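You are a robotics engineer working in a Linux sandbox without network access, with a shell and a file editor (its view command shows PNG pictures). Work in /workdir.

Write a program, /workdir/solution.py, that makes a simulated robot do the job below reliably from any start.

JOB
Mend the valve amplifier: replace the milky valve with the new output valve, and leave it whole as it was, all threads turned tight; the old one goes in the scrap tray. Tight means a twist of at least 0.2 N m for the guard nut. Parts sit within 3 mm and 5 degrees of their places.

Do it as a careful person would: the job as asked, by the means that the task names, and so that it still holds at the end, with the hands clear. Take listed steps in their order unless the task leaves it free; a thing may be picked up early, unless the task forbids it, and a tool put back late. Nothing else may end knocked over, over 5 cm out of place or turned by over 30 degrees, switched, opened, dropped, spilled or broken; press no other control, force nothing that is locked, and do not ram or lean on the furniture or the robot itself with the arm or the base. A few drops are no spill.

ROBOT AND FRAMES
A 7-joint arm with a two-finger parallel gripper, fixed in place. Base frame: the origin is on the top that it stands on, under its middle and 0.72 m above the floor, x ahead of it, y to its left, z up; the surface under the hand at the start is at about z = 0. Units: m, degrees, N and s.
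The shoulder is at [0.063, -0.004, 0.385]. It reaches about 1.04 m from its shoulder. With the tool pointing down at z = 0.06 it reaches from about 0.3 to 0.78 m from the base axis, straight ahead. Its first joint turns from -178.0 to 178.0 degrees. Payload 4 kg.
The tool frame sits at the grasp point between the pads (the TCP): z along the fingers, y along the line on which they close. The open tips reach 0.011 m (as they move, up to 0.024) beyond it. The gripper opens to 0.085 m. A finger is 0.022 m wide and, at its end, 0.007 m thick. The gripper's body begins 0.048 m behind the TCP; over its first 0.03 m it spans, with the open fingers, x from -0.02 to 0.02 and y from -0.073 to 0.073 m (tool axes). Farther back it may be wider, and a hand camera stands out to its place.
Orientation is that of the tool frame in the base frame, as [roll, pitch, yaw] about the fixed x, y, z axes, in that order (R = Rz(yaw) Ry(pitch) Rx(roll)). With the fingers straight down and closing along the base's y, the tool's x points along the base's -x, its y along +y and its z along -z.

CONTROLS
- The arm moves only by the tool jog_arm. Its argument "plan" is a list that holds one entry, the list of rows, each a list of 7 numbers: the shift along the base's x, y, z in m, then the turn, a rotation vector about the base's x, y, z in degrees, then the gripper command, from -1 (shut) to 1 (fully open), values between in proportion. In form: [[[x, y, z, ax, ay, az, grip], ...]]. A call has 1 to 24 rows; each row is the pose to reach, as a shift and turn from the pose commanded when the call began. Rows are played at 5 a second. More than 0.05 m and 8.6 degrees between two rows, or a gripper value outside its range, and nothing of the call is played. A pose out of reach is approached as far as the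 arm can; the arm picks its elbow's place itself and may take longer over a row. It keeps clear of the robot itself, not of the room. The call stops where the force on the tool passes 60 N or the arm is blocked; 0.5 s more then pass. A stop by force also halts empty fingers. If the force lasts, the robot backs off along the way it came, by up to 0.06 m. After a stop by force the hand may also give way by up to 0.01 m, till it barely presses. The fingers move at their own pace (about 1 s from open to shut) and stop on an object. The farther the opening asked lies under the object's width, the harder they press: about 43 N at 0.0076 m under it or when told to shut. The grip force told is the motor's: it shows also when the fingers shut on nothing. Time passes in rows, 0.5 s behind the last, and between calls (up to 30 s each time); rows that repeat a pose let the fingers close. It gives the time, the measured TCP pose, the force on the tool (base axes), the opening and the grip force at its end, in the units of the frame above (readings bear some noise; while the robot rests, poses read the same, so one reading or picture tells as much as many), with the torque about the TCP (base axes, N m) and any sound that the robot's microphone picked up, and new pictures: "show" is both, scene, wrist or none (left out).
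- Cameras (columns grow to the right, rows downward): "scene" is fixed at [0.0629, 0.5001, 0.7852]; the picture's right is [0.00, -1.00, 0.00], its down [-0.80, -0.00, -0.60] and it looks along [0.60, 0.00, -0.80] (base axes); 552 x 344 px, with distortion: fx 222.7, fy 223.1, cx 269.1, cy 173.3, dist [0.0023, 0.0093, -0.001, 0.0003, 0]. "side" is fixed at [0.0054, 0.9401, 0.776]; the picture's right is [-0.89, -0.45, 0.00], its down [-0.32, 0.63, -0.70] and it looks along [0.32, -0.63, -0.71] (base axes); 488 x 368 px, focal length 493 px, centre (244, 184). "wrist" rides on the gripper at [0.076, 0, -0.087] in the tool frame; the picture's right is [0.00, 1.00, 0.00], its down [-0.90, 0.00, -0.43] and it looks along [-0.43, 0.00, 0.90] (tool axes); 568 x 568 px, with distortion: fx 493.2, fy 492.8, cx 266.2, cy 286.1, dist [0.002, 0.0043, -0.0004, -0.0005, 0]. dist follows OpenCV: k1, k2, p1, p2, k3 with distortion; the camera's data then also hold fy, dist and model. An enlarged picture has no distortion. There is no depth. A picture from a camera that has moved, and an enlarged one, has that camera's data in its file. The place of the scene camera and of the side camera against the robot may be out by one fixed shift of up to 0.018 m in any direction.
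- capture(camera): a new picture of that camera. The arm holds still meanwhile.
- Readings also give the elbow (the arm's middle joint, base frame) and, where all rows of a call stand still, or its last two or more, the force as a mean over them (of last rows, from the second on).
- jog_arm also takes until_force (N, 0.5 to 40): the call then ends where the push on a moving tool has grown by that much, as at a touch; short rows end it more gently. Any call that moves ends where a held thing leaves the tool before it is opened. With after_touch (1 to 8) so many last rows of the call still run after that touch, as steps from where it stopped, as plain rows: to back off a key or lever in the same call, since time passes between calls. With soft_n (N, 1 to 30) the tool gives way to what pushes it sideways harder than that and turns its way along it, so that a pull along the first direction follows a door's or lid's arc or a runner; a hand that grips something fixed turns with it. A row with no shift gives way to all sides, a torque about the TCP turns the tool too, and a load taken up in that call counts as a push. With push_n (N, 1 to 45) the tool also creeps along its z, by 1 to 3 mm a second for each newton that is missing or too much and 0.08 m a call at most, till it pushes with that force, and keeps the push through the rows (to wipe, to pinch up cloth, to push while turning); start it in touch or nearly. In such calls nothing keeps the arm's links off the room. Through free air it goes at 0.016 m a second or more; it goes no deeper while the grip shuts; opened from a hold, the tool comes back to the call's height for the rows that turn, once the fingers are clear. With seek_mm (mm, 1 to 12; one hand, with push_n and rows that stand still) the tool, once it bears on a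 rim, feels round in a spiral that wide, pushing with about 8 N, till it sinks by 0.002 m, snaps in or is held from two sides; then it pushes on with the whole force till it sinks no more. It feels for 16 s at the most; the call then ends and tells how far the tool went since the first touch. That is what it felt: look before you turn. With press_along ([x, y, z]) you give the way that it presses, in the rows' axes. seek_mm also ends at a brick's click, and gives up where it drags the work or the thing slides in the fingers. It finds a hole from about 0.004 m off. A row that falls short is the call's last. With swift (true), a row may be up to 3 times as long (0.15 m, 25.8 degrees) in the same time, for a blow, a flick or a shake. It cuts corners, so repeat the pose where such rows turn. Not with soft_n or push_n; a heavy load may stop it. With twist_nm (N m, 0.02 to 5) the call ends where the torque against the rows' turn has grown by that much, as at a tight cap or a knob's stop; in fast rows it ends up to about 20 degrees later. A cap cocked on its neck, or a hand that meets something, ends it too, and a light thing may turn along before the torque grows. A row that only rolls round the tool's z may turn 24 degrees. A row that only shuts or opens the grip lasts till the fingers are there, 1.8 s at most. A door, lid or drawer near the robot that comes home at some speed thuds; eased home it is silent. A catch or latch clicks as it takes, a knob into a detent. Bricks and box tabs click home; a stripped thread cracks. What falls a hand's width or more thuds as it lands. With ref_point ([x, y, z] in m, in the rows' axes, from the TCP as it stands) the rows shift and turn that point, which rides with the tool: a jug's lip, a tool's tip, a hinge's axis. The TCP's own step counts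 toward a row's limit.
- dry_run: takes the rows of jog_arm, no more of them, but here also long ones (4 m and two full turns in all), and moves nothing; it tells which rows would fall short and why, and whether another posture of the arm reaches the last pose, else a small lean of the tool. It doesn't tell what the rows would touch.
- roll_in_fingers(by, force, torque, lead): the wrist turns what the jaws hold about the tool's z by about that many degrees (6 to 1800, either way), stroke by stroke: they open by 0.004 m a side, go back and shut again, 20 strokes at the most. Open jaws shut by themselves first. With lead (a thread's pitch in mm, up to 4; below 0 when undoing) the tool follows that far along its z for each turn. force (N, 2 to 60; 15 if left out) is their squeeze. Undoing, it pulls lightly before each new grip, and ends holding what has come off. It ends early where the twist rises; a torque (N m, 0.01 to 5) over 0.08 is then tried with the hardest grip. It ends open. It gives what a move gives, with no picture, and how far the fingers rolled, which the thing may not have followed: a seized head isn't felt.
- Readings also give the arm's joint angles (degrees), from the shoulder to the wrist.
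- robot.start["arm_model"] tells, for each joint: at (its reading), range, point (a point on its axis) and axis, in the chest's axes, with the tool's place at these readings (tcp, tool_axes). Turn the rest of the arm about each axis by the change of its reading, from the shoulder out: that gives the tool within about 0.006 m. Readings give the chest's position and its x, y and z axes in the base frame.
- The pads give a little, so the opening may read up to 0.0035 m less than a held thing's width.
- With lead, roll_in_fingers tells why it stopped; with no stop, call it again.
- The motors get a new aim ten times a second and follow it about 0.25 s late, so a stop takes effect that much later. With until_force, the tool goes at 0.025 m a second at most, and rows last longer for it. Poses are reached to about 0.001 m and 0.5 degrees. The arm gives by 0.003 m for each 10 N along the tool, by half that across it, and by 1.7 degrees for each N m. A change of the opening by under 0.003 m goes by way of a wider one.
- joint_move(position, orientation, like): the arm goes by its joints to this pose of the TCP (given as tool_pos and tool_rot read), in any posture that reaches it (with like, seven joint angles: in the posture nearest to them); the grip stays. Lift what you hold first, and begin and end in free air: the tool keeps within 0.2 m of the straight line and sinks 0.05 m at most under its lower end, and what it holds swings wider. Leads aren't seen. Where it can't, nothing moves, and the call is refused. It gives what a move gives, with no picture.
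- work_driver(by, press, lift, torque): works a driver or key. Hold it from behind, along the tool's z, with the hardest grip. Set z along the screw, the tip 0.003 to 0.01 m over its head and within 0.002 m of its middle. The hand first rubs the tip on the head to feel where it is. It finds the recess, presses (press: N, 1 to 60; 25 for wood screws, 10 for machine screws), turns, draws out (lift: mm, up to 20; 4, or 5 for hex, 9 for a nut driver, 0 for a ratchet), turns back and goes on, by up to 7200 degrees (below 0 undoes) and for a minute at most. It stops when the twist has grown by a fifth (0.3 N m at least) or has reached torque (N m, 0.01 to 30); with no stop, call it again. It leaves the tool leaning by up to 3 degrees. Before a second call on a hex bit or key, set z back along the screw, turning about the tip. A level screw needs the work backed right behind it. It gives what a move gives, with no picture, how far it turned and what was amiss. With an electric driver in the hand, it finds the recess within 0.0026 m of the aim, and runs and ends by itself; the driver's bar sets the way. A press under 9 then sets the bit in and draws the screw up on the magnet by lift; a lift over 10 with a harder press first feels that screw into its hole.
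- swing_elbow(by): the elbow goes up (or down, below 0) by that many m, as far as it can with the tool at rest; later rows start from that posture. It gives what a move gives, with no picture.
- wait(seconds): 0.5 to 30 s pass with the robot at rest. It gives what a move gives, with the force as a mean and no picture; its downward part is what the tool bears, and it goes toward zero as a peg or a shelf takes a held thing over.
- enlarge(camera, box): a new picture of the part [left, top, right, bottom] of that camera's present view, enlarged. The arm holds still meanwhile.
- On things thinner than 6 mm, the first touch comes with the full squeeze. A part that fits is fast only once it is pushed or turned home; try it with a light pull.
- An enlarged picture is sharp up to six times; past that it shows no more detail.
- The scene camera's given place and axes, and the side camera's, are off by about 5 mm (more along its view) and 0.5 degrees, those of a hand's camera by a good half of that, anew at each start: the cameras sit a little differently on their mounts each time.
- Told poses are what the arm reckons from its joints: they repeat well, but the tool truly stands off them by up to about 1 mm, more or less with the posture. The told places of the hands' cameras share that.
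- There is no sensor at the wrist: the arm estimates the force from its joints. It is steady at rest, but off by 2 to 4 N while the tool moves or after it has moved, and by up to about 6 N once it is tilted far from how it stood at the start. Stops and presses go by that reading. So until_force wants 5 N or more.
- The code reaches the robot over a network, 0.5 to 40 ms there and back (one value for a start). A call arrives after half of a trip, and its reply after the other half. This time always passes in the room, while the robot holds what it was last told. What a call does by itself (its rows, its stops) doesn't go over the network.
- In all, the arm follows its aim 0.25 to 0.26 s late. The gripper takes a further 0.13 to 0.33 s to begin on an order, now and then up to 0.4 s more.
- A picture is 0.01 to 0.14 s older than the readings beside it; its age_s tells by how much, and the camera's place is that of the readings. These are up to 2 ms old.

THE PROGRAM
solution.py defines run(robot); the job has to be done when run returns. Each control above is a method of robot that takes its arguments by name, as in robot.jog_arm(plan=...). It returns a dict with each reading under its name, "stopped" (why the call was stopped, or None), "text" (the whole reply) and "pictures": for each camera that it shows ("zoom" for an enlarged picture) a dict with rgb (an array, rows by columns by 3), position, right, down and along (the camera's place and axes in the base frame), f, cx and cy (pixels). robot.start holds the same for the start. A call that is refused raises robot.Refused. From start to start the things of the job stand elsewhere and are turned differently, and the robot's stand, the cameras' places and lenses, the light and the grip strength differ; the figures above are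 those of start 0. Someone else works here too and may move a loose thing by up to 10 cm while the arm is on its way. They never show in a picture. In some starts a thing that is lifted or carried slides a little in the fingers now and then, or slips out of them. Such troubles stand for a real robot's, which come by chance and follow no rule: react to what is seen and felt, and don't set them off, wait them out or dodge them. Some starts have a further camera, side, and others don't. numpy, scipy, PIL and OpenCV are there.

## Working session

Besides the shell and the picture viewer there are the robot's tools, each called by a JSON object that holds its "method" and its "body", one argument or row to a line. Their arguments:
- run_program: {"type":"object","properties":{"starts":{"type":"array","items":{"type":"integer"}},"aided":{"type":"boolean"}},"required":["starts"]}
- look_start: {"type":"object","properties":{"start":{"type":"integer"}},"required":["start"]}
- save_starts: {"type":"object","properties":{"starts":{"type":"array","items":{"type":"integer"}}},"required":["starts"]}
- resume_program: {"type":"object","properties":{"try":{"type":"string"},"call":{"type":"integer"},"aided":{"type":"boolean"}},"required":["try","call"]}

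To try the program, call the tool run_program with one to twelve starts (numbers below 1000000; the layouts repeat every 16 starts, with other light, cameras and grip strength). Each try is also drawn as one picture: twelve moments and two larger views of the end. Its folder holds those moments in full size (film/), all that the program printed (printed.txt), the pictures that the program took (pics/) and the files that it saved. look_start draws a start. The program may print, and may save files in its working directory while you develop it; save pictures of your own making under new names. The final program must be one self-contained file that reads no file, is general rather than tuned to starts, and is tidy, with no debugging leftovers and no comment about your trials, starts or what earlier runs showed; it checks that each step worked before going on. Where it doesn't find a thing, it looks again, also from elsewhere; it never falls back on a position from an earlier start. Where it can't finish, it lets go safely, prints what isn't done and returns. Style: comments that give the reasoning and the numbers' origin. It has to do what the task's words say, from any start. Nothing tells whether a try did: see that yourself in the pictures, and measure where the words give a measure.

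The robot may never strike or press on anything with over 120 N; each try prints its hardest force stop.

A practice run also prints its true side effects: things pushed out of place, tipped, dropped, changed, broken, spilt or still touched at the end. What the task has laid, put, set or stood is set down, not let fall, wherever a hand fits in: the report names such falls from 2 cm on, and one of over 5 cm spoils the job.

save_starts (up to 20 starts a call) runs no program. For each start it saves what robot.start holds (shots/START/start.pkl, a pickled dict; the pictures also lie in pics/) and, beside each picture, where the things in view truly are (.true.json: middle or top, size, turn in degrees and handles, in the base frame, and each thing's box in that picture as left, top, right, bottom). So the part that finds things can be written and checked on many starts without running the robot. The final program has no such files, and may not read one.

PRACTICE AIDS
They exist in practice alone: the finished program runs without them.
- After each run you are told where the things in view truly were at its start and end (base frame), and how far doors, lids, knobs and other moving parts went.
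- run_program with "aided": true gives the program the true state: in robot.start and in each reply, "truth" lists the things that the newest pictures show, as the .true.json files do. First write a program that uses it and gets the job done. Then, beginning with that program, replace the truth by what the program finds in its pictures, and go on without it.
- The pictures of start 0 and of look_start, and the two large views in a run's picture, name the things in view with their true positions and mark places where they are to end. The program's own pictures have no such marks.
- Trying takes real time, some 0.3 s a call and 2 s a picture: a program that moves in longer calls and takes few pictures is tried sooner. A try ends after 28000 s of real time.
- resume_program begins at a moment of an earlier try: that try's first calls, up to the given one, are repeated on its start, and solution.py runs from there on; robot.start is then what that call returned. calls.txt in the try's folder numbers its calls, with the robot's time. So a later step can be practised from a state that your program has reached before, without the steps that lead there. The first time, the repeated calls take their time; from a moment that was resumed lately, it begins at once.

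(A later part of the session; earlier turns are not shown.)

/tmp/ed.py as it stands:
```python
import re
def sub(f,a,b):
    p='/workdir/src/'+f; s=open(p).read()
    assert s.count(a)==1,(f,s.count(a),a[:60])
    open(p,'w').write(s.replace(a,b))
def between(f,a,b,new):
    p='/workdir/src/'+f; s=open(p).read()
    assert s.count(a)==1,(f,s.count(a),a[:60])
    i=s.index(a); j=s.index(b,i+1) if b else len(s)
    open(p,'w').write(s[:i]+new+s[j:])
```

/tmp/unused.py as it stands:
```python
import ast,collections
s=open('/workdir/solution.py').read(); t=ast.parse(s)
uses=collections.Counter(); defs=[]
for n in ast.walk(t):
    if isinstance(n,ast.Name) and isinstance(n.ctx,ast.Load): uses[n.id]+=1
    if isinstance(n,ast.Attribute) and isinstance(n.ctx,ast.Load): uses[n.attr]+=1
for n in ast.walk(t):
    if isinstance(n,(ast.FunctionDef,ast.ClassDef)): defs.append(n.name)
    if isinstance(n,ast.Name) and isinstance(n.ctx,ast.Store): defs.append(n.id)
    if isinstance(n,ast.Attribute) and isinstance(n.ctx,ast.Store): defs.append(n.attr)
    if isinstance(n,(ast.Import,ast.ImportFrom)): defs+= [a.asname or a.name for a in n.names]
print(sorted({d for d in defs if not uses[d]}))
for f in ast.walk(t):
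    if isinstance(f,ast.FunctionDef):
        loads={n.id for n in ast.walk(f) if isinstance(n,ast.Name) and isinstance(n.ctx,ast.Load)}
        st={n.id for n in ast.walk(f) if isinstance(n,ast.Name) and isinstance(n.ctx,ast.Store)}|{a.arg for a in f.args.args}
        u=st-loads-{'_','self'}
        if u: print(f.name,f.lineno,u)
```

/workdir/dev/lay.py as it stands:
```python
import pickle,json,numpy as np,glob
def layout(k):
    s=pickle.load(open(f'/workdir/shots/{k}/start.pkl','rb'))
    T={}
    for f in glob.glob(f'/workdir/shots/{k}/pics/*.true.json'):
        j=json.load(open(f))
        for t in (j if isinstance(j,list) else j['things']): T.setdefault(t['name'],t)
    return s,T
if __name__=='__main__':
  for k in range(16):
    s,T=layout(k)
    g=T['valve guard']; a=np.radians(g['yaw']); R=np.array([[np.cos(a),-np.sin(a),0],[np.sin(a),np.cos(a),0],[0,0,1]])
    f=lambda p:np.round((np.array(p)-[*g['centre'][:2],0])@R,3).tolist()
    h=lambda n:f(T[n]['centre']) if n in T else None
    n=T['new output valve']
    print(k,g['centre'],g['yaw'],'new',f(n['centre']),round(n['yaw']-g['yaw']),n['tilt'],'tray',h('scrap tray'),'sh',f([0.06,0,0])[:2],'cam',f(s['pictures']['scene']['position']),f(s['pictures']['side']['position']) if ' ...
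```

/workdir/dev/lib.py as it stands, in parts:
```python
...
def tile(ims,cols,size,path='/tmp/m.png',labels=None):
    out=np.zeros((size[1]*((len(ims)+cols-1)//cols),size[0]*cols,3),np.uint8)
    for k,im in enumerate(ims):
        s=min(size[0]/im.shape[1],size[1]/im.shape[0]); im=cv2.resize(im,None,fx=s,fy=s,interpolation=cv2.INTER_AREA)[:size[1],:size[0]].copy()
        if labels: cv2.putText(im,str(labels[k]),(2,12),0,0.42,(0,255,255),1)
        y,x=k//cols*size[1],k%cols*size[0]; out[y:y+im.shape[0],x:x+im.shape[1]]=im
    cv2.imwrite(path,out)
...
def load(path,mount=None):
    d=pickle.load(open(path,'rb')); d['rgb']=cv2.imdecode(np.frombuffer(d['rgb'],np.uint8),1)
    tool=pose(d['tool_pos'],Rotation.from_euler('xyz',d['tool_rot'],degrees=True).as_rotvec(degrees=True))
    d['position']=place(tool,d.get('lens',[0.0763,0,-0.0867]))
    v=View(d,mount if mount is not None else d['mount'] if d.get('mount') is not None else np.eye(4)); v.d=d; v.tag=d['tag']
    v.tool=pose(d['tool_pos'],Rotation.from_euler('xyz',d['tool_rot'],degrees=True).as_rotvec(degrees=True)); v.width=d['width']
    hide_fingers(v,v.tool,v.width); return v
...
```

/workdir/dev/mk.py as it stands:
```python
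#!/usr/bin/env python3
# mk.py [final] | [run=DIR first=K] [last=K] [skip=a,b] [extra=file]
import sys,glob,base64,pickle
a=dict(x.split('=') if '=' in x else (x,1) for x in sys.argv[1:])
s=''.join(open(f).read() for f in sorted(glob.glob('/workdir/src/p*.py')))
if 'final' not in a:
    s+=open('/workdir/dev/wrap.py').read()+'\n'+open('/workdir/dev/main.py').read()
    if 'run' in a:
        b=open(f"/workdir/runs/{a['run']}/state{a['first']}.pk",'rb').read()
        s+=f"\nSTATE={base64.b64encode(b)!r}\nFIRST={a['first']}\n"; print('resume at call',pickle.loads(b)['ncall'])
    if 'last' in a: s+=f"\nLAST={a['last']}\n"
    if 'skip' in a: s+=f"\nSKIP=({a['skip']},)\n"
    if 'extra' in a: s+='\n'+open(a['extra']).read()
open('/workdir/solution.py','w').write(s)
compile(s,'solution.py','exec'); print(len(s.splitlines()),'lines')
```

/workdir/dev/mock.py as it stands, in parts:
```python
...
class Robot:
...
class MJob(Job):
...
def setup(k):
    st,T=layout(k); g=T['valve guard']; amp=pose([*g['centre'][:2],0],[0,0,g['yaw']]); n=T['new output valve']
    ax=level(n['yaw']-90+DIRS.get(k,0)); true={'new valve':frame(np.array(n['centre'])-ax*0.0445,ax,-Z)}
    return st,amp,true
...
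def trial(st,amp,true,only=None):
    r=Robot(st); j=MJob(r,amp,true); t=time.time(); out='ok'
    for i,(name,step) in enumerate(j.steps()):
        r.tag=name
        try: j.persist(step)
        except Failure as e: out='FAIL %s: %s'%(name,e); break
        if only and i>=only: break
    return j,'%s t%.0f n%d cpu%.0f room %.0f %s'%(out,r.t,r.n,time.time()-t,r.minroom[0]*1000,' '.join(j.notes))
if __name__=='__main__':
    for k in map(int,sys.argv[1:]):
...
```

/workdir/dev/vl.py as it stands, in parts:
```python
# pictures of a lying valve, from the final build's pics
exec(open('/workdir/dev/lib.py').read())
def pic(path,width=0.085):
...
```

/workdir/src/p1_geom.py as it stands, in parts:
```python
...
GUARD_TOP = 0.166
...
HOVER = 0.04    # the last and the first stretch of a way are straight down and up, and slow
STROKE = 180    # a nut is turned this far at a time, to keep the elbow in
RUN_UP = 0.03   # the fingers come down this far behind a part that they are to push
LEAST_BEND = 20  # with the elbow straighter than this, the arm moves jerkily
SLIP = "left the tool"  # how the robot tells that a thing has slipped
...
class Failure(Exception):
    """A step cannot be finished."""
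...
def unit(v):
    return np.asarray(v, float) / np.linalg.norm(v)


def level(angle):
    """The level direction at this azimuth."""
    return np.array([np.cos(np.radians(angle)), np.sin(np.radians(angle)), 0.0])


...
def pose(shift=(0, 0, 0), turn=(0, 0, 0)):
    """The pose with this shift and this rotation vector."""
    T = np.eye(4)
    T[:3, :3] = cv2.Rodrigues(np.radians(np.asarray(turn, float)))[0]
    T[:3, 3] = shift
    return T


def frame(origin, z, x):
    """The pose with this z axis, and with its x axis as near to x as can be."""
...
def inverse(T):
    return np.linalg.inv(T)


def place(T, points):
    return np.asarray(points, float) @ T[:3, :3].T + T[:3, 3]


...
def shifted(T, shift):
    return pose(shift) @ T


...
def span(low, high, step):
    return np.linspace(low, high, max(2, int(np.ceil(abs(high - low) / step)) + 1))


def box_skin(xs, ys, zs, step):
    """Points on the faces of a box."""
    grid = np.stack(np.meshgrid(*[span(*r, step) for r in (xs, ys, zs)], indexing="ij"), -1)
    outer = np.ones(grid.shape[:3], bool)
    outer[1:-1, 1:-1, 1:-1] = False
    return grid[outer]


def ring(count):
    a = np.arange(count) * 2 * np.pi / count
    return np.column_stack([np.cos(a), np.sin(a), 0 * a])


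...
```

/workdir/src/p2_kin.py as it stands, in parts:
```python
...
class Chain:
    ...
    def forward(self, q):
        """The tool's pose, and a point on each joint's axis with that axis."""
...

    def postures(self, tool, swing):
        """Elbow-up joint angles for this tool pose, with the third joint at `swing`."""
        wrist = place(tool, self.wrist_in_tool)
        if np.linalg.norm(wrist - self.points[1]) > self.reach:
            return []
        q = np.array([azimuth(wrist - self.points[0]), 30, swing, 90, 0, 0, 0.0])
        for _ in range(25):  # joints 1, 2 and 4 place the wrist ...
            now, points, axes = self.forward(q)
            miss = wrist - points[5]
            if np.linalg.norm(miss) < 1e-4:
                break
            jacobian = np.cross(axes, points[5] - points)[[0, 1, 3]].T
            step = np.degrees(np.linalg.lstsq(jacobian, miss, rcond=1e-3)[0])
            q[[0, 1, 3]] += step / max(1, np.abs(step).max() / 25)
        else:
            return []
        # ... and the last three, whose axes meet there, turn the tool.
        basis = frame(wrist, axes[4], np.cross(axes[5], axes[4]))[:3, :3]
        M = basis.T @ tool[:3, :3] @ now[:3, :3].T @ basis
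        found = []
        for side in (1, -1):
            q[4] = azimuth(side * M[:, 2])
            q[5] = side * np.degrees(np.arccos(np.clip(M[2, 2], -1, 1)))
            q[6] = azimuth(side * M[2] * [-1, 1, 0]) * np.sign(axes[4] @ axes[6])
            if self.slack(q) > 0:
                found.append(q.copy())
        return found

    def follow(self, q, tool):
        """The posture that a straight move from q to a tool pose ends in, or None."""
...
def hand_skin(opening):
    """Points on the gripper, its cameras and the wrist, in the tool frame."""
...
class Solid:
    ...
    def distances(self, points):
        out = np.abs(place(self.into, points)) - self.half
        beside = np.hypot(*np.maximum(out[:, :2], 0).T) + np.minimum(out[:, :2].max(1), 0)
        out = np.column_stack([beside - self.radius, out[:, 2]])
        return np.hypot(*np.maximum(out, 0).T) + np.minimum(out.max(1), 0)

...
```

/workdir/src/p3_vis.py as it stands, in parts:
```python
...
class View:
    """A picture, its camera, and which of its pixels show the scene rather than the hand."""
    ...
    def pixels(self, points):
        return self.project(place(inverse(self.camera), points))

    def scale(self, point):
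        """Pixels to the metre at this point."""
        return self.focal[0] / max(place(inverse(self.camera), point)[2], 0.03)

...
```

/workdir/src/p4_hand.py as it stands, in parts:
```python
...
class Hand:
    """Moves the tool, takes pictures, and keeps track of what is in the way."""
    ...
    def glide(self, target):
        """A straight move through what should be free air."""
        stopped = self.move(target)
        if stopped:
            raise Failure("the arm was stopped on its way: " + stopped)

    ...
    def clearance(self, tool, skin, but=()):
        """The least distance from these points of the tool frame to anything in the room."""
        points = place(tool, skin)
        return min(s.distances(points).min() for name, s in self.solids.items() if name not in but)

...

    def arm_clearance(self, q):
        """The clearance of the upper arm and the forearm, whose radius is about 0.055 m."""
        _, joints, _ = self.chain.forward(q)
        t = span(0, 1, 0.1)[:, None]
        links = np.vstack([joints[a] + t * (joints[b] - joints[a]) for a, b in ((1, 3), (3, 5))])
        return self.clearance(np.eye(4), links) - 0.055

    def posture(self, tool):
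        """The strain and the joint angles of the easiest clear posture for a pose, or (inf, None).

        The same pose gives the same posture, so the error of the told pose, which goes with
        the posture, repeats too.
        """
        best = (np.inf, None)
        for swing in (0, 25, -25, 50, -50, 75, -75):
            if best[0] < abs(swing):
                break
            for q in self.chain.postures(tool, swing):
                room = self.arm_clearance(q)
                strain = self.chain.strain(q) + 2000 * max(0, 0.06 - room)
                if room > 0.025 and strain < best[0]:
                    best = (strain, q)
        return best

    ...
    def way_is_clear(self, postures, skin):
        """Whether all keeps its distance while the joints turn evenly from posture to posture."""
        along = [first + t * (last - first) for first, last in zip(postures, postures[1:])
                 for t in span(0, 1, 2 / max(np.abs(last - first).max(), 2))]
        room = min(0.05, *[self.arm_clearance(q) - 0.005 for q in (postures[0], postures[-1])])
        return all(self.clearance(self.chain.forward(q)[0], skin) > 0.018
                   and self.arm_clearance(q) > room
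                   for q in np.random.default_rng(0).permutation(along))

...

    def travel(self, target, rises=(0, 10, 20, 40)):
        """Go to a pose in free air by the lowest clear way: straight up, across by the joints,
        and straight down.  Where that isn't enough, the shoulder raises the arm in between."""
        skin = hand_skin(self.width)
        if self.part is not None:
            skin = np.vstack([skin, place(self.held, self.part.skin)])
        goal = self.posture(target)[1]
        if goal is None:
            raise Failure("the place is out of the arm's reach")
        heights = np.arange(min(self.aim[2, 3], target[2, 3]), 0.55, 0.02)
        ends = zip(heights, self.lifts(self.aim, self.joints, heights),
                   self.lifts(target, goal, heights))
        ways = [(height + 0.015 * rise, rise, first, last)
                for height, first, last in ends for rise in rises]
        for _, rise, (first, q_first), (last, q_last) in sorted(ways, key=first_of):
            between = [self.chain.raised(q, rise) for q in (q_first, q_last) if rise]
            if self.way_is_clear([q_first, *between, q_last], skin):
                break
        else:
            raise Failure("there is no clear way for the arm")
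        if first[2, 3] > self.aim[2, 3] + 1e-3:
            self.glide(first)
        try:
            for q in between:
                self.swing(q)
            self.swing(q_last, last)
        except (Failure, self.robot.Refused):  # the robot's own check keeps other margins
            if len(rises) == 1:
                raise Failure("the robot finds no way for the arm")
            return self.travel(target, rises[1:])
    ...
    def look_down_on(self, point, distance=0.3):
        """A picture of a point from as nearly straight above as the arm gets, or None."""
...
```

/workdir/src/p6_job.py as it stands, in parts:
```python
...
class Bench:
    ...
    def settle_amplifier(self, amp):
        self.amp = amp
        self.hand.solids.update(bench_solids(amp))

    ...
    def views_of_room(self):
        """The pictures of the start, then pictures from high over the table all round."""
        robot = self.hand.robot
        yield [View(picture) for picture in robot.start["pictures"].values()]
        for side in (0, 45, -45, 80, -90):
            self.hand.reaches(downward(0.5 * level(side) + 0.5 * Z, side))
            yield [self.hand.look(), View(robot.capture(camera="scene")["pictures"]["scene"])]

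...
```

```bash
cd /workdir && cat > /tmp/a.py <<'EOF'
exec(open('/workdir/dev/lib.py').read())
import os
class R: pass
rows=[]
for k in sorted(map(int,os.listdir('/workdir/shots'))):
    r=R(); r.start=pickle.load(open(f'/workdir/shots/{k}/start.pkl','rb'))
    h=Hand(r); P=r.start['pictures']
    cams=[n for n in h.solids if n[0]=='camera']; others=[n for n in h.solids if n not in cams]
    pts=place(h.tool,hand_skin(h.width))
    _,j,_=h.chain.forward(h.joints); t=span(0,1,0.1)[:,None]
    links=np.vstack([j[a]+t*(j[b]-j[a]) for a,b in((1,3),(3,5))])
    dc=min(h.clearance(np.eye(4),pts,others),h.clearance(np.eye(4),links,others)-0.055)
    do=(h.clearance(np.eye(4),pts,cams),h.clearance(np.eye(4),links,cams)-0.055)
    rows.append((dc,k,do,P['scene']['position'],P['side']['position'] if 'side' in P else None,r.start['tool_pos'],h.joints,j[1]))
for r in sorted(rows,key=first_of)[:12]: print('%.3f'%r[0],r[1],np.array(r[2]),np.array(r[3]),np.array(r[4]),np.array(r[5]))
A=lambda i:np.array([r[i] for r in rows if r[i] is not None])
for i,n in((2,'other'),(3,'scene'),(4,'side'),(5,'tcp'),(6,'q'),(7,'shoulder')): print(n,len(A(i)),A(i).min(0),A(i).max(0))
print('side dist',np.sort(np.linalg.norm(A(4)-[0.06,0,0.385],axis=1))[:8])
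import matplotlib
EOF
python3 /tmp/a.py 2>&1 | tail -22
```

```text
0.074 158 [0.27 0.11] [0.4  0.48 0.63] [0.51 0.73 0.78] [0.3  0.34 0.37]
0.112 166 [0.21 0.03] [0.06 0.65 0.78] [-0.13  1.06  0.72] [0.02 0.46 0.4 ]
0.120 144 [0.2  0.01] [0.05 0.64 0.78] [-0.22  0.88  0.73] [-0.05  0.46  0.38]
0.120 154 [0.22 0.05] [0.05 0.65 0.78] [-0.19  1.34  0.96] [0.06 0.46 0.41]
0.127 119 [0.14 0.05] [0.39 0.49 0.78] [-0.14 -0.01  0.84] [0.09 0.36 0.45]
0.138 121 [0.24 0.08] [0.22 0.64 0.63] [0.72 1.16 0.88] [0.21 0.41 0.44]
0.140 129 [0.37 0.11] [0.23 0.5  0.79] [-0.01  0.06  0.79] [0.44 0.13 0.4 ]
0.140 161 [0.44 0.11] [0.06 0.64 0.63] [0.06 0.17 0.93] [ 0.44 -0.13  0.46]
0.147 114 [0.3  0.09] [0.4  0.64 0.62] [0.62 1.11 0.95] [0.27 0.43 0.37]
0.156 130 [0.28 0.1 ] [0.06 0.49 0.63] [0.41 0.71 0.83] [0.31 0.34 0.43]
0.165 124 [0.25 0.09] [0.22 0.64 0.62] [0.74 0.95 1.19] [0.25 0.39 0.37]
other 97 [0.11 0.  ] [0.45 0.11]
scene 97 [ 0.05 -0.64  0.62] [0.41 0.65 0.79]
side 97 [-0.52 -0.01  0.63] [0.79 1.34 1.19]
tcp 97 [-0.1  -0.25  0.36] [0.53 0.46 0.47]
q 97 [-135.1  -48.9  -95.8   73.5  -40.4   67.1 -163.9] [124.1  47.9  87.5  98.4  48.   96.9 156. ]
shoulder 97 [ 0.06 -0.01  0.38] [0.07 0.   0.39]
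side dist [0.42 0.49 0.52 0.52 0.57 0.77 0.84 0.85]
Traceback (most recent call last):
  File "/tmp/a.py", line 19, in <module>
    import matplotlib
ModuleNotFoundError: No module named 'matplotlib'
```

```bash
cd /workdir && cat > /tmp/a.py <<'EOF'
exec(open('/workdir/dev/lib.py').read())
import os
ims=[];lab=[]
for k in sorted(map(int,os.listdir('/workdir/shots'))):
    P=pickle.load(open(f'/workdir/shots/{k}/start.pkl','rb'))['pictures']
    if 'side' not in P: continue
    for a,b in (('side','scene'),('scene','side'),('wrist','scene')):
        v=View(P[a]); p=np.array(P[b]['position'],float); loc=place(inverse(v.camera),p); px=v.pixels(p)
        if loc[2]>0.1 and 10<px[0]<v.rgb.shape[1]-10 and 10<px[1]<v.rgb.shape[0]-10:
            im=P[a]['rgb'][...,::-1].copy(); cv2.circle(im,tuple(int(x) for x in px),int(0.06*v.scale(p)),(0,255,0),1); ims.append(im); lab.append(f'{k} {a}')
print(len(ims)); tile(ims[:9],3,(440,330),labels=lab)
EOF
python3 /tmp/a.py
```

```text
7
```

View /tmp/m.png

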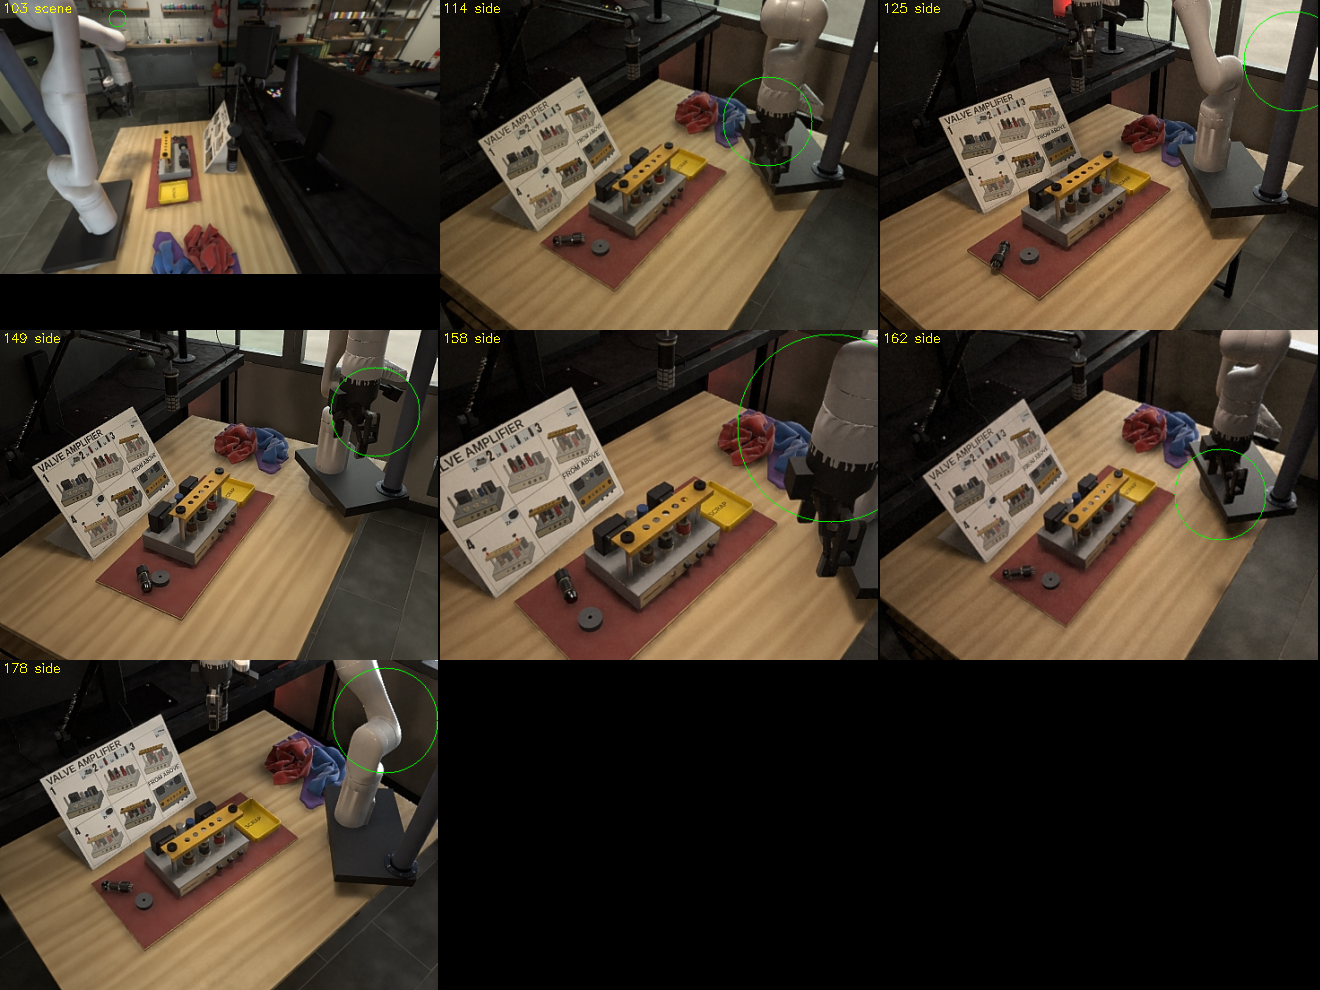

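```bash
cd /workdir && cat > dev/mockall.py <<'EOF'
src=open('/workdir/dev/mock.py').read().split("if __name__")[0]; exec(src)
import os
ks=[int(x) for x in sys.argv[1:]]
for k in ks:
    st,T=layout(k)
    T={**layout(k%16)[1],**T}
    g=T['valve guard']; amp=pose([*g['centre'][:2],0],[0,0,g['yaw']]); n=T['new output valve']
    ax=level(n['yaw']-90+180*(k//16%2)); true={'new valve':frame(np.array(n['centre'])-ax*0.0445,ax,-Z)}
    try: out=trial(st,amp,true)[1]
    except Exception as e: out='EXC '+repr(e)
    print(k,np.round(st['pictures']['scene']['position'],2),out,flush=True)
EOF
export OMP_NUM_THREADS=1 OPENBLAS_NUM_THREADS=1
(python3 dev/mockall.py 54 $(seq 100 139) > /tmp/mA.txt 2>&1 &) ; timeout 560 python3 dev/mockall.py $(seq 140 179) > /tmp/mB.txt 2>&1; cat /tmp/mA.txt /tmp/mB.txt | cut -c1-75 | awk '{print}' | grep -v ' ok ' ; cat /tmp/mA.txt /tmp/mB.txt | wc -l
```

```text
54 [0.05 0.51 0.78] EXC AssertionError()
Trying again: the new valve has to be gripped another way.
Trying again: the new valve has to be gripped another way.
Trying again: the new valve has to be gripped another way.
40
```

```bash
cd /workdir && export OMP_NUM_THREADS=1 OPENBLAS_NUM_THREADS=1; last=$(grep -E '^[0-9]' /tmp/mB.txt | tail -1 | cut -d' ' -f1); echo $last; timeout 570 python3 dev/mockall.py $(seq $((last+1)) 179) >> /tmp/mB.txt 2>&1; cat /tmp/mA.txt /tmp/mB.txt | grep -E '^[0-9]' | cut -c1-110 | grep -v ' ok ' ; cat /tmp/mA.txt /tmp/mB.txt | grep -cE '^[0-9]'
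```

```text
157
54 [0.05 0.51 0.78] EXC AssertionError()
73
```

```bash
cd /workdir && cat > /tmp/t3.py <<'EOF'
import sys; sys.path.insert(0,'/tmp')
from ed import *
sub('p1_geom.py','''STROKE = 180 ''','''MARGIN = 0.018  # on the rest of its way, the hand keeps this far off everything
STROKE = 180 ''')
sub('p4_hand.py','''self.clearance(self.chain.forward(q)[0], skin) > 0.018''','''self.clearance(self.chain.forward(q)[0], skin) > MARGIN''')
sub('p4_hand.py','''    def travel(self, target, rises=(0, 10, 20, 40)):
''','''    def edge_away(self, skin):
        """No way counts as clear from a pose inside the margin of something overhead.  Leave such
        a pose by a straight move that comes no nearer to anything.  Tells whether it did."""
        for way in (-Z, *ring(8), Z):
            tools = [shifted(self.aim, s * way) for s in span(0, 0.06, 0.01)]
            rooms = [self.clearance(tool, skin) for tool in tools]
            if rooms[0] == min(rooms) and rooms[0] < MARGIN + 0.005 < rooms[-1] - 0.01:
                q = self.chain.follow(self.joints, tools[-1])
                if q is not None and (self.arm_clearance(q)
                                      > min(0.025, self.arm_clearance(self.joints) - 0.005)):
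                    self.glide(tools[-1])
                    return True
        return False

    def travel(self, target, rises=(0, 10, 20, 40)):
''')
sub('p4_hand.py','''        else:
            raise Failure("there is no clear way for the arm")
''','''        else:
            if not self.edge_away(skin):
                raise Failure("there is no clear way for the arm")
            return self.travel(target, rises)
''')
EOF
python3 /tmp/t3.py; awk 'length>100 {print FILENAME":"FNR": "length}' src/*.py; export OMP_NUM_THREADS=1 OPENBLAS_NUM_THREADS=1; python3 dev/mockall.py 54; cat /tmp/mA.txt /tmp/mB.txt | grep -E '^[0-9]' | cut -c1-110 | grep -v ' ok ' ; cat /tmp/mA.txt /tmp/mB.txt | grep -cE '^[0-9]'; cat /tmp/mA.txt /tmp/mB.txt | grep -E '^[0-9]' | grep -E "noview|NUDGE" | cut -c1-250;  cat /tmp/mA.txt /tmp/mB.txt | grep -oE 'room -?[0-9]+' | sort -k2 -n | head -5
```

```text
Trying again: the new valve has to be gripped another way.
54 [0.05 0.51 0.78] ok t861 n357 cpu38 room 32 fir@[-0.02 -0.16] sec@[-0.1  -0.16] gua@[-0.1  -0.26] mil lean 70 along 57 str 58 mil@[0.22 0.02] new lean 105 along 32 str 1 new@[ 0.06 -0.18] new lean 80 along 56 str 62
54 [0.05 0.51 0.78] EXC AssertionError()
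75
111 [0.21 0.63 0.63] ok t847 n350 cpu74 room 105 fir@[-0.02 -0.16] sec@[-0.1  -0.16] gua@[-0.1  -0.26] mil lean 70 along 57 str 26 mil@[0.22 0.02] NUDGE[ 0.   -0.07  0.  ] new lean 70 along 57 str 17
127 [0.24 0.64 0.63] ok t877 n365 cpu83 room 87 fir@[-0.02 -0.16] sec@[-0.1  -0.16] gua@[-0.1  -0.26] mil lean 70 along 57 str 26 mil@[0.22 0.02] NUDGE[ 0.   -0.07  0.  ] new lean 90 along 22 str 11 new@[-0.2  -0.18] new lean 70 along 57 str 12
143 [0.06 0.63 0.64] ok t844 n347 cpu70 room 105 fir@[-0.02 -0.16] sec@[-0.1  -0.16] gua@[-0.1  -0.26] mil lean 70 along 57 str 26 mil@[0.22 0.02] NUDGE[ 0.   -0.07  0.  ] new lean 70 along 57 str 17
159 [0.24 0.64 0.63] ok t877 n364 cpu78 room 86 fir@[-0.02 -0.16] sec@[-0.1  -0.16] gua@[-0.1  -0.26] mil lean 70 along 57 str 26 mil@[0.22 0.02] NUDGE[ 0.   -0.07  0.  ] new lean 90 along 22 str 11 new@[-0.2  -0.18] new lean 70 along 57 str 12
room 44
room 44
room 45
room 45
room 45
```

```bash
cd /workdir && sed -i 's/for way in (-Z, \*ring(8), Z):/for way in (Z, *ring(8), -Z):/' src/p4_hand.py && cat > /tmp/a.py <<'EOF'
exec(open('/workdir/dev/lib.py').read())
import os,collections
D=collections.defaultdict(collections.Counter)
files=[(int(k),f'/workdir/shots/{k}/pics/000_scene.json') for k in os.listdir('/workdir/shots')]+[(int(r.split('start')[1]),r+'/pics/000_scene.json') for r in glob.glob('/workdir/runs/0*_start*')]
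seen=set()
for k,f in files:
    if k in seen or not os.path.exists(f): continue
    seen.add(k); p=json.load(open(f))['position']
    g=lambda v,c:min(c,key=lambda x:abs(x-v))
    D[k%16][(g(p[0],(.06,.23,.4)),g(p[1],(-.64,-.5,.5,.64)),g(p[2],(.63,.78)))]+=1
print(len(seen))
for k in sorted(D): print(k,layout(k)[1]['valve guard']['centre'][:2],sorted(x for x in D[k] if x[1]>0))
EOF
python3 /tmp/a.py | sed 's/, /,/g; s/0\././g'
```

```text
140
0 [.29,.39] [(.06,.5,.78),(.06,.64,.78),(.4,.5,.78),(.4,.64,.78)]
1 [.552,.212] [(.06,.64,.63),(.06,.64,.78),(.23,.5,.63),(.23,.5,.78),(.23,.64,.63),(.23,.64,.78),(.4,.64,.63)]
2 [.481,.141] [(.06,.5,.63),(.06,.64,.63),(.06,.64,.78),(.23,.5,.78),(.4,.64,.63)]
3 [.552,.141] [(.06,.5,.78),(.06,.64,.63),(.23,.5,.63),(.23,.64,.63),(.23,.64,.78)]
4 [.516,.106] [(.06,.5,.78),(.06,.64,.63),(.06,.64,.78),(.23,.5,.78),(.23,.64,.63),(.4,.64,.63)]
5 [.516,.106] [(.06,.5,.63),(.06,.64,.63),(.23,.5,.63),(.23,.64,.63),(.23,.64,.78),(.4,.64,.63)]
6 [.29,.49] [(.06,.5,.78),(.06,.64,.78),(.4,.5,.78),(.4,.64,.78)]
7 [.29,.39] [(.06,.5,.78),(.06,.64,.78),(.4,.5,.78)]
8 [.446,.106] [(.06,.5,.78),(.06,.64,.63),(.06,.64,.78),(.23,.5,.63)]
9 [.481,.141] [(.06,.5,.63),(.06,.64,.63),(.23,.5,.78),(.23,.64,.63),(.4,.64,.63)]
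10 [.29,.49] [(.06,.64,.78),(.4,.5,.78),(.4,.64,.78)]
11 [.516,.177] [(.06,.5,.63),(.06,.5,.78),(.06,.64,.78),(.23,.5,.63),(.23,.5,.78),(.23,.64,.63)]
12 [.552,.141] [(.06,.64,.63),(.06,.64,.78),(.23,.64,.63),(.23,.64,.78)]
13 [.446,.106] [(.06,.64,.63),(.06,.64,.78),(.23,.5,.63),(.23,.64,.63)]
14 [.481,.071] [(.06,.5,.63),(.06,.5,.78),(.06,.64,.63),(.06,.64,.78),(.23,.64,.63),(.4,.5,.63)]
15 [.587,.177] [(.06,.5,.63),(.06,.64,.63),(.23,.64,.63),(.23,.64,.78)]
```

```bash
cd /workdir && cat > /tmp/a.py <<'EOF'
src=open('/workdir/dev/mock.py').read().split("if __name__")[0]; exec(src)
import os,copy as cp
rng=np.random.default_rng(int(sys.argv[1]))
ks=sorted(map(int,os.listdir('/workdir/shots'))); L={k:layout(k) for k in ks}
t0=time.time(); res=[]
while time.time()-t0<420:
    k=ks[rng.integers(len(ks))]; st,T=L[k]; g=L[k%16][1]['valve guard']; amp=pose([*g['centre'][:2],0],[0,0,g['yaw']])
    if g['yaw']<-100: cam=np.array([rng.choice([.06,.23,.4]),rng.choice([.5,.64]),rng.choice([.63,.78])])
    else: cam=np.array([rng.choice([.06,.4]),rng.choice([.5,.64]),.78])
    cam=cam+rng.uniform(-.015,.015,3)
    st={**st,'pictures':{**st['pictures'],'scene':{**st['pictures']['scene'],'position':cam}}}
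    r=Robot(st); j=MJob(r,amp,{}); h=j.hand
    # vary the start pose a little, too
    q=h.chain.follow(h.joints,shifted(h.tool,rng.uniform(-.06,.06,3)*[1,1,.5]))
    if q is None or h.clearance(np.eye(4),np.zeros((1,3))+5)<0: continue
    r.q=h.joints=q; r.T=h.tool=h.aim=h.chain.forward(q)[0]
    cams=[n for n in h.solids if n!=('camera',0)]
    _,p,_=h.chain.forward(q); t=span(0,1,0.05)[:,None]
    links=np.vstack([p[a]+t*(p[b]-p[a]) for a,b in((1,3),(3,5))]+[p[5]+t*(h.tool[:3,3]-p[5])])
    d=np.linalg.norm(links-cam,axis=1).min()
    if not 0.05<d<0.14 or h.arm_clearance(q)<-0.04: continue
    a=h.clearance(h.tool,hand_skin(h.width)); b=h.arm_clearance(q)
    j.settle_amplifier(amp); ok=h.look_down_on(place(amp,GUARD_TOP*Z),0.32) is not None
    res.append((d,a,b,ok,k))
R=np.array(res)
for lo in (0.05,0.07,0.085,0.1,0.12):
    m=(R[:,0]>=lo)&(R[:,0]<{0.05:0.07,0.07:0.085,0.085:0.1,0.1:0.12,0.12:0.14}[lo]); print(lo,m.sum(),'failed',(R[m,3]==0).sum())
np.set_printoptions(precision=3); print(R[R[:,3]==0][:14])
EOF
export OMP_NUM_THREADS=1 OPENBLAS_NUM_THREADS=1; python3 /tmp/a.py 1
```

```text
0.05 16 failed 5
0.07 33 failed 6
0.085 40 failed 5
0.1 82 failed 8
0.12 97 failed 1
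[[  0.084  -0.013  -0.021   0.    154.   ]
 [  0.071  -0.015  -0.034   0.    166.   ]
 [  0.097  -0.001  -0.004   0.    166.   ]
 [  0.061  -0.014  -0.031   0.    154.   ]
 [  0.1    -0.005  -0.006   0.    166.   ]
 [  0.079  -0.004  -0.012   0.      6.   ]
 [  0.065  -0.021  -0.037   0.    122.   ]
 [  0.137   0.042   0.036   0.    150.   ]
 [  0.103  -0.001   0.001   0.     54.   ]
 [  0.096  -0.005  -0.004   0.    166.   ]
 [  0.064  -0.018  -0.026   0.    114.   ]
 [  0.108   0.01    0.005   0.    154.   ]
 [  0.101   0.009   0.      0.    166.   ]
 [  0.093  -0.004  -0.009   0.    144.   ]]
```

```bash
cd /workdir && cat > /tmp/t4.py <<'EOF'
import sys; sys.path.insert(0,'/tmp')
from ed import *
sub('p1_geom.py','''MARGIN = 0.018  # on the rest of its way, the hand keeps this far off everything
''','')
sub('p4_hand.py','''skin) > MARGIN
''','''skin) > 0.018
''')
between('p4_hand.py','    def arm_clearance(self, q):','    def posture(','''    def arm_clearance(self, q):
        """The clearance of the upper arm and the forearm."""
        return self.clearance(np.eye(4), self.chain.links(q)) - LINK_RADIUS

''')
sub('p1_geom.py','''LEAST_BEND = 20 ''','''LINK_RADIUS = 0.055
LEAST_BEND = 20 ''')
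sub('p2_kin.py','''    def postures(self, tool, swing):
''','''    def links(self, q):
        """Points along the middle of the upper arm and of the forearm."""
        joints, t = self.forward(q)[1], span(0, 1, 0.1)[:, None]
        return np.vstack([joints[a] + t * (joints[b] - joints[a]) for a, b in ((1, 3), (3, 5))])

    def postures(self, tool, swing):
''')
between('p4_hand.py','    def edge_away(self, skin):','    def travel(','''    def edge_away(self, skin):
        """No way is clear from close by something overhead.  Leave such a pose by the straight
        move that gains most room and comes no nearer to anything.  Tells whether there was one."""
        def rooms(q):
            hand, links = place(self.chain.forward(q)[0], skin), self.chain.links(q)
            return np.minimum([(s.distances(hand).min(), s.distances(links).min() - LINK_RADIUS)
                               for s in self.solids.values()], 0.05)

        best = (0.01, None)
        for way in box_skin(*[(-1, 1)] * 3, 1):
            tools = [shifted(self.aim, s * unit(way)) for s in span(0, 0.1, 0.02)]
            postures = [self.chain.follow(self.joints, tool) for tool in tools]
            if all(q is not None for q in postures):
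                gains = np.array([rooms(q) for q in postures]) - rooms(postures[0])
                if gains.min() > -0.003:
                    best = max(best, (gains[-1].sum(), tools[-1]), key=first_of)
        if best[1] is not None:
            self.glide(best[1])
        return best[1] is not None

''')
EOF
python3 /tmp/t4.py; awk 'length>100 {print FILENAME":"FNR": "length}' src/*.py; sed -n 50,62p src/p1_geom.py; export OMP_NUM_THREADS=1 OPENBLAS_NUM_THREADS=1; (python3 /tmp/a.py 2 > /tmp/s2.txt &); python3 /tmp/a.py 1; sleep 20; cat /tmp/s2.txt
```

```text
VALVE_SEAT = 0.066

# The gripper.
FULL_OPENING = 0.0852
SHUT = 0.0
PAD_HALF = 0.011
HOVER = 0.04    # the last and the first stretch of a way are straight down and up, and slow
STROKE = 180    # a nut is turned this far at a time, to keep the elbow in
RUN_UP = 0.03   # the fingers come down this far behind a part that they are to push
LINK_RADIUS = 0.055
LEAST_BEND = 20  # with the elbow straighter than this, the arm moves jerkily
SLIP = "left the tool"  # how the robot tells that a thing has slipped

0.05 13 failed 0
0.07 26 failed 0
0.085 36 failed 0
0.1 61 failed 0
0.12 78 failed 1
[[  0.137   0.042   0.036   0.    150.   ]]
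0.05 12 failed 0
0.07 25 failed 0
0.085 37 failed 0
0.1 50 failed 0
0.12 63 failed 0
[]
```

```bash
cd /workdir && export OMP_NUM_THREADS=1 OPENBLAS_NUM_THREADS=1; python3 dev/mockall.py 54 166 | cut -c1-120; python3 dev/mk.py final && python3 /tmp/unused.py | head -1 && md5sum solution.py && cp solution.py /tmp/final_v3.py && rm -rf /tmp/src_bak7 && cp -r src /tmp/src_bak7
```

```text
Trying again: the new valve has to be gripped another way.
54 [0.05 0.51 0.78] ok t862 n358 cpu35 room 45 fir@[-0.02 -0.16] sec@[-0.1  -0.16] gua@[-0.1  -0.26] mil lean 70 along 5
166 [0.06 0.65 0.78] ok t820 n335 cpu26 room 48 fir@[-0.02 -0.16] sec@[-0.1  -0.16] gua@[-0.1  -0.26] mil lean 70 along 
1935 lines
['_', 'run']
7a12ae80ab9469d949c16653f474492c  solution.py
```

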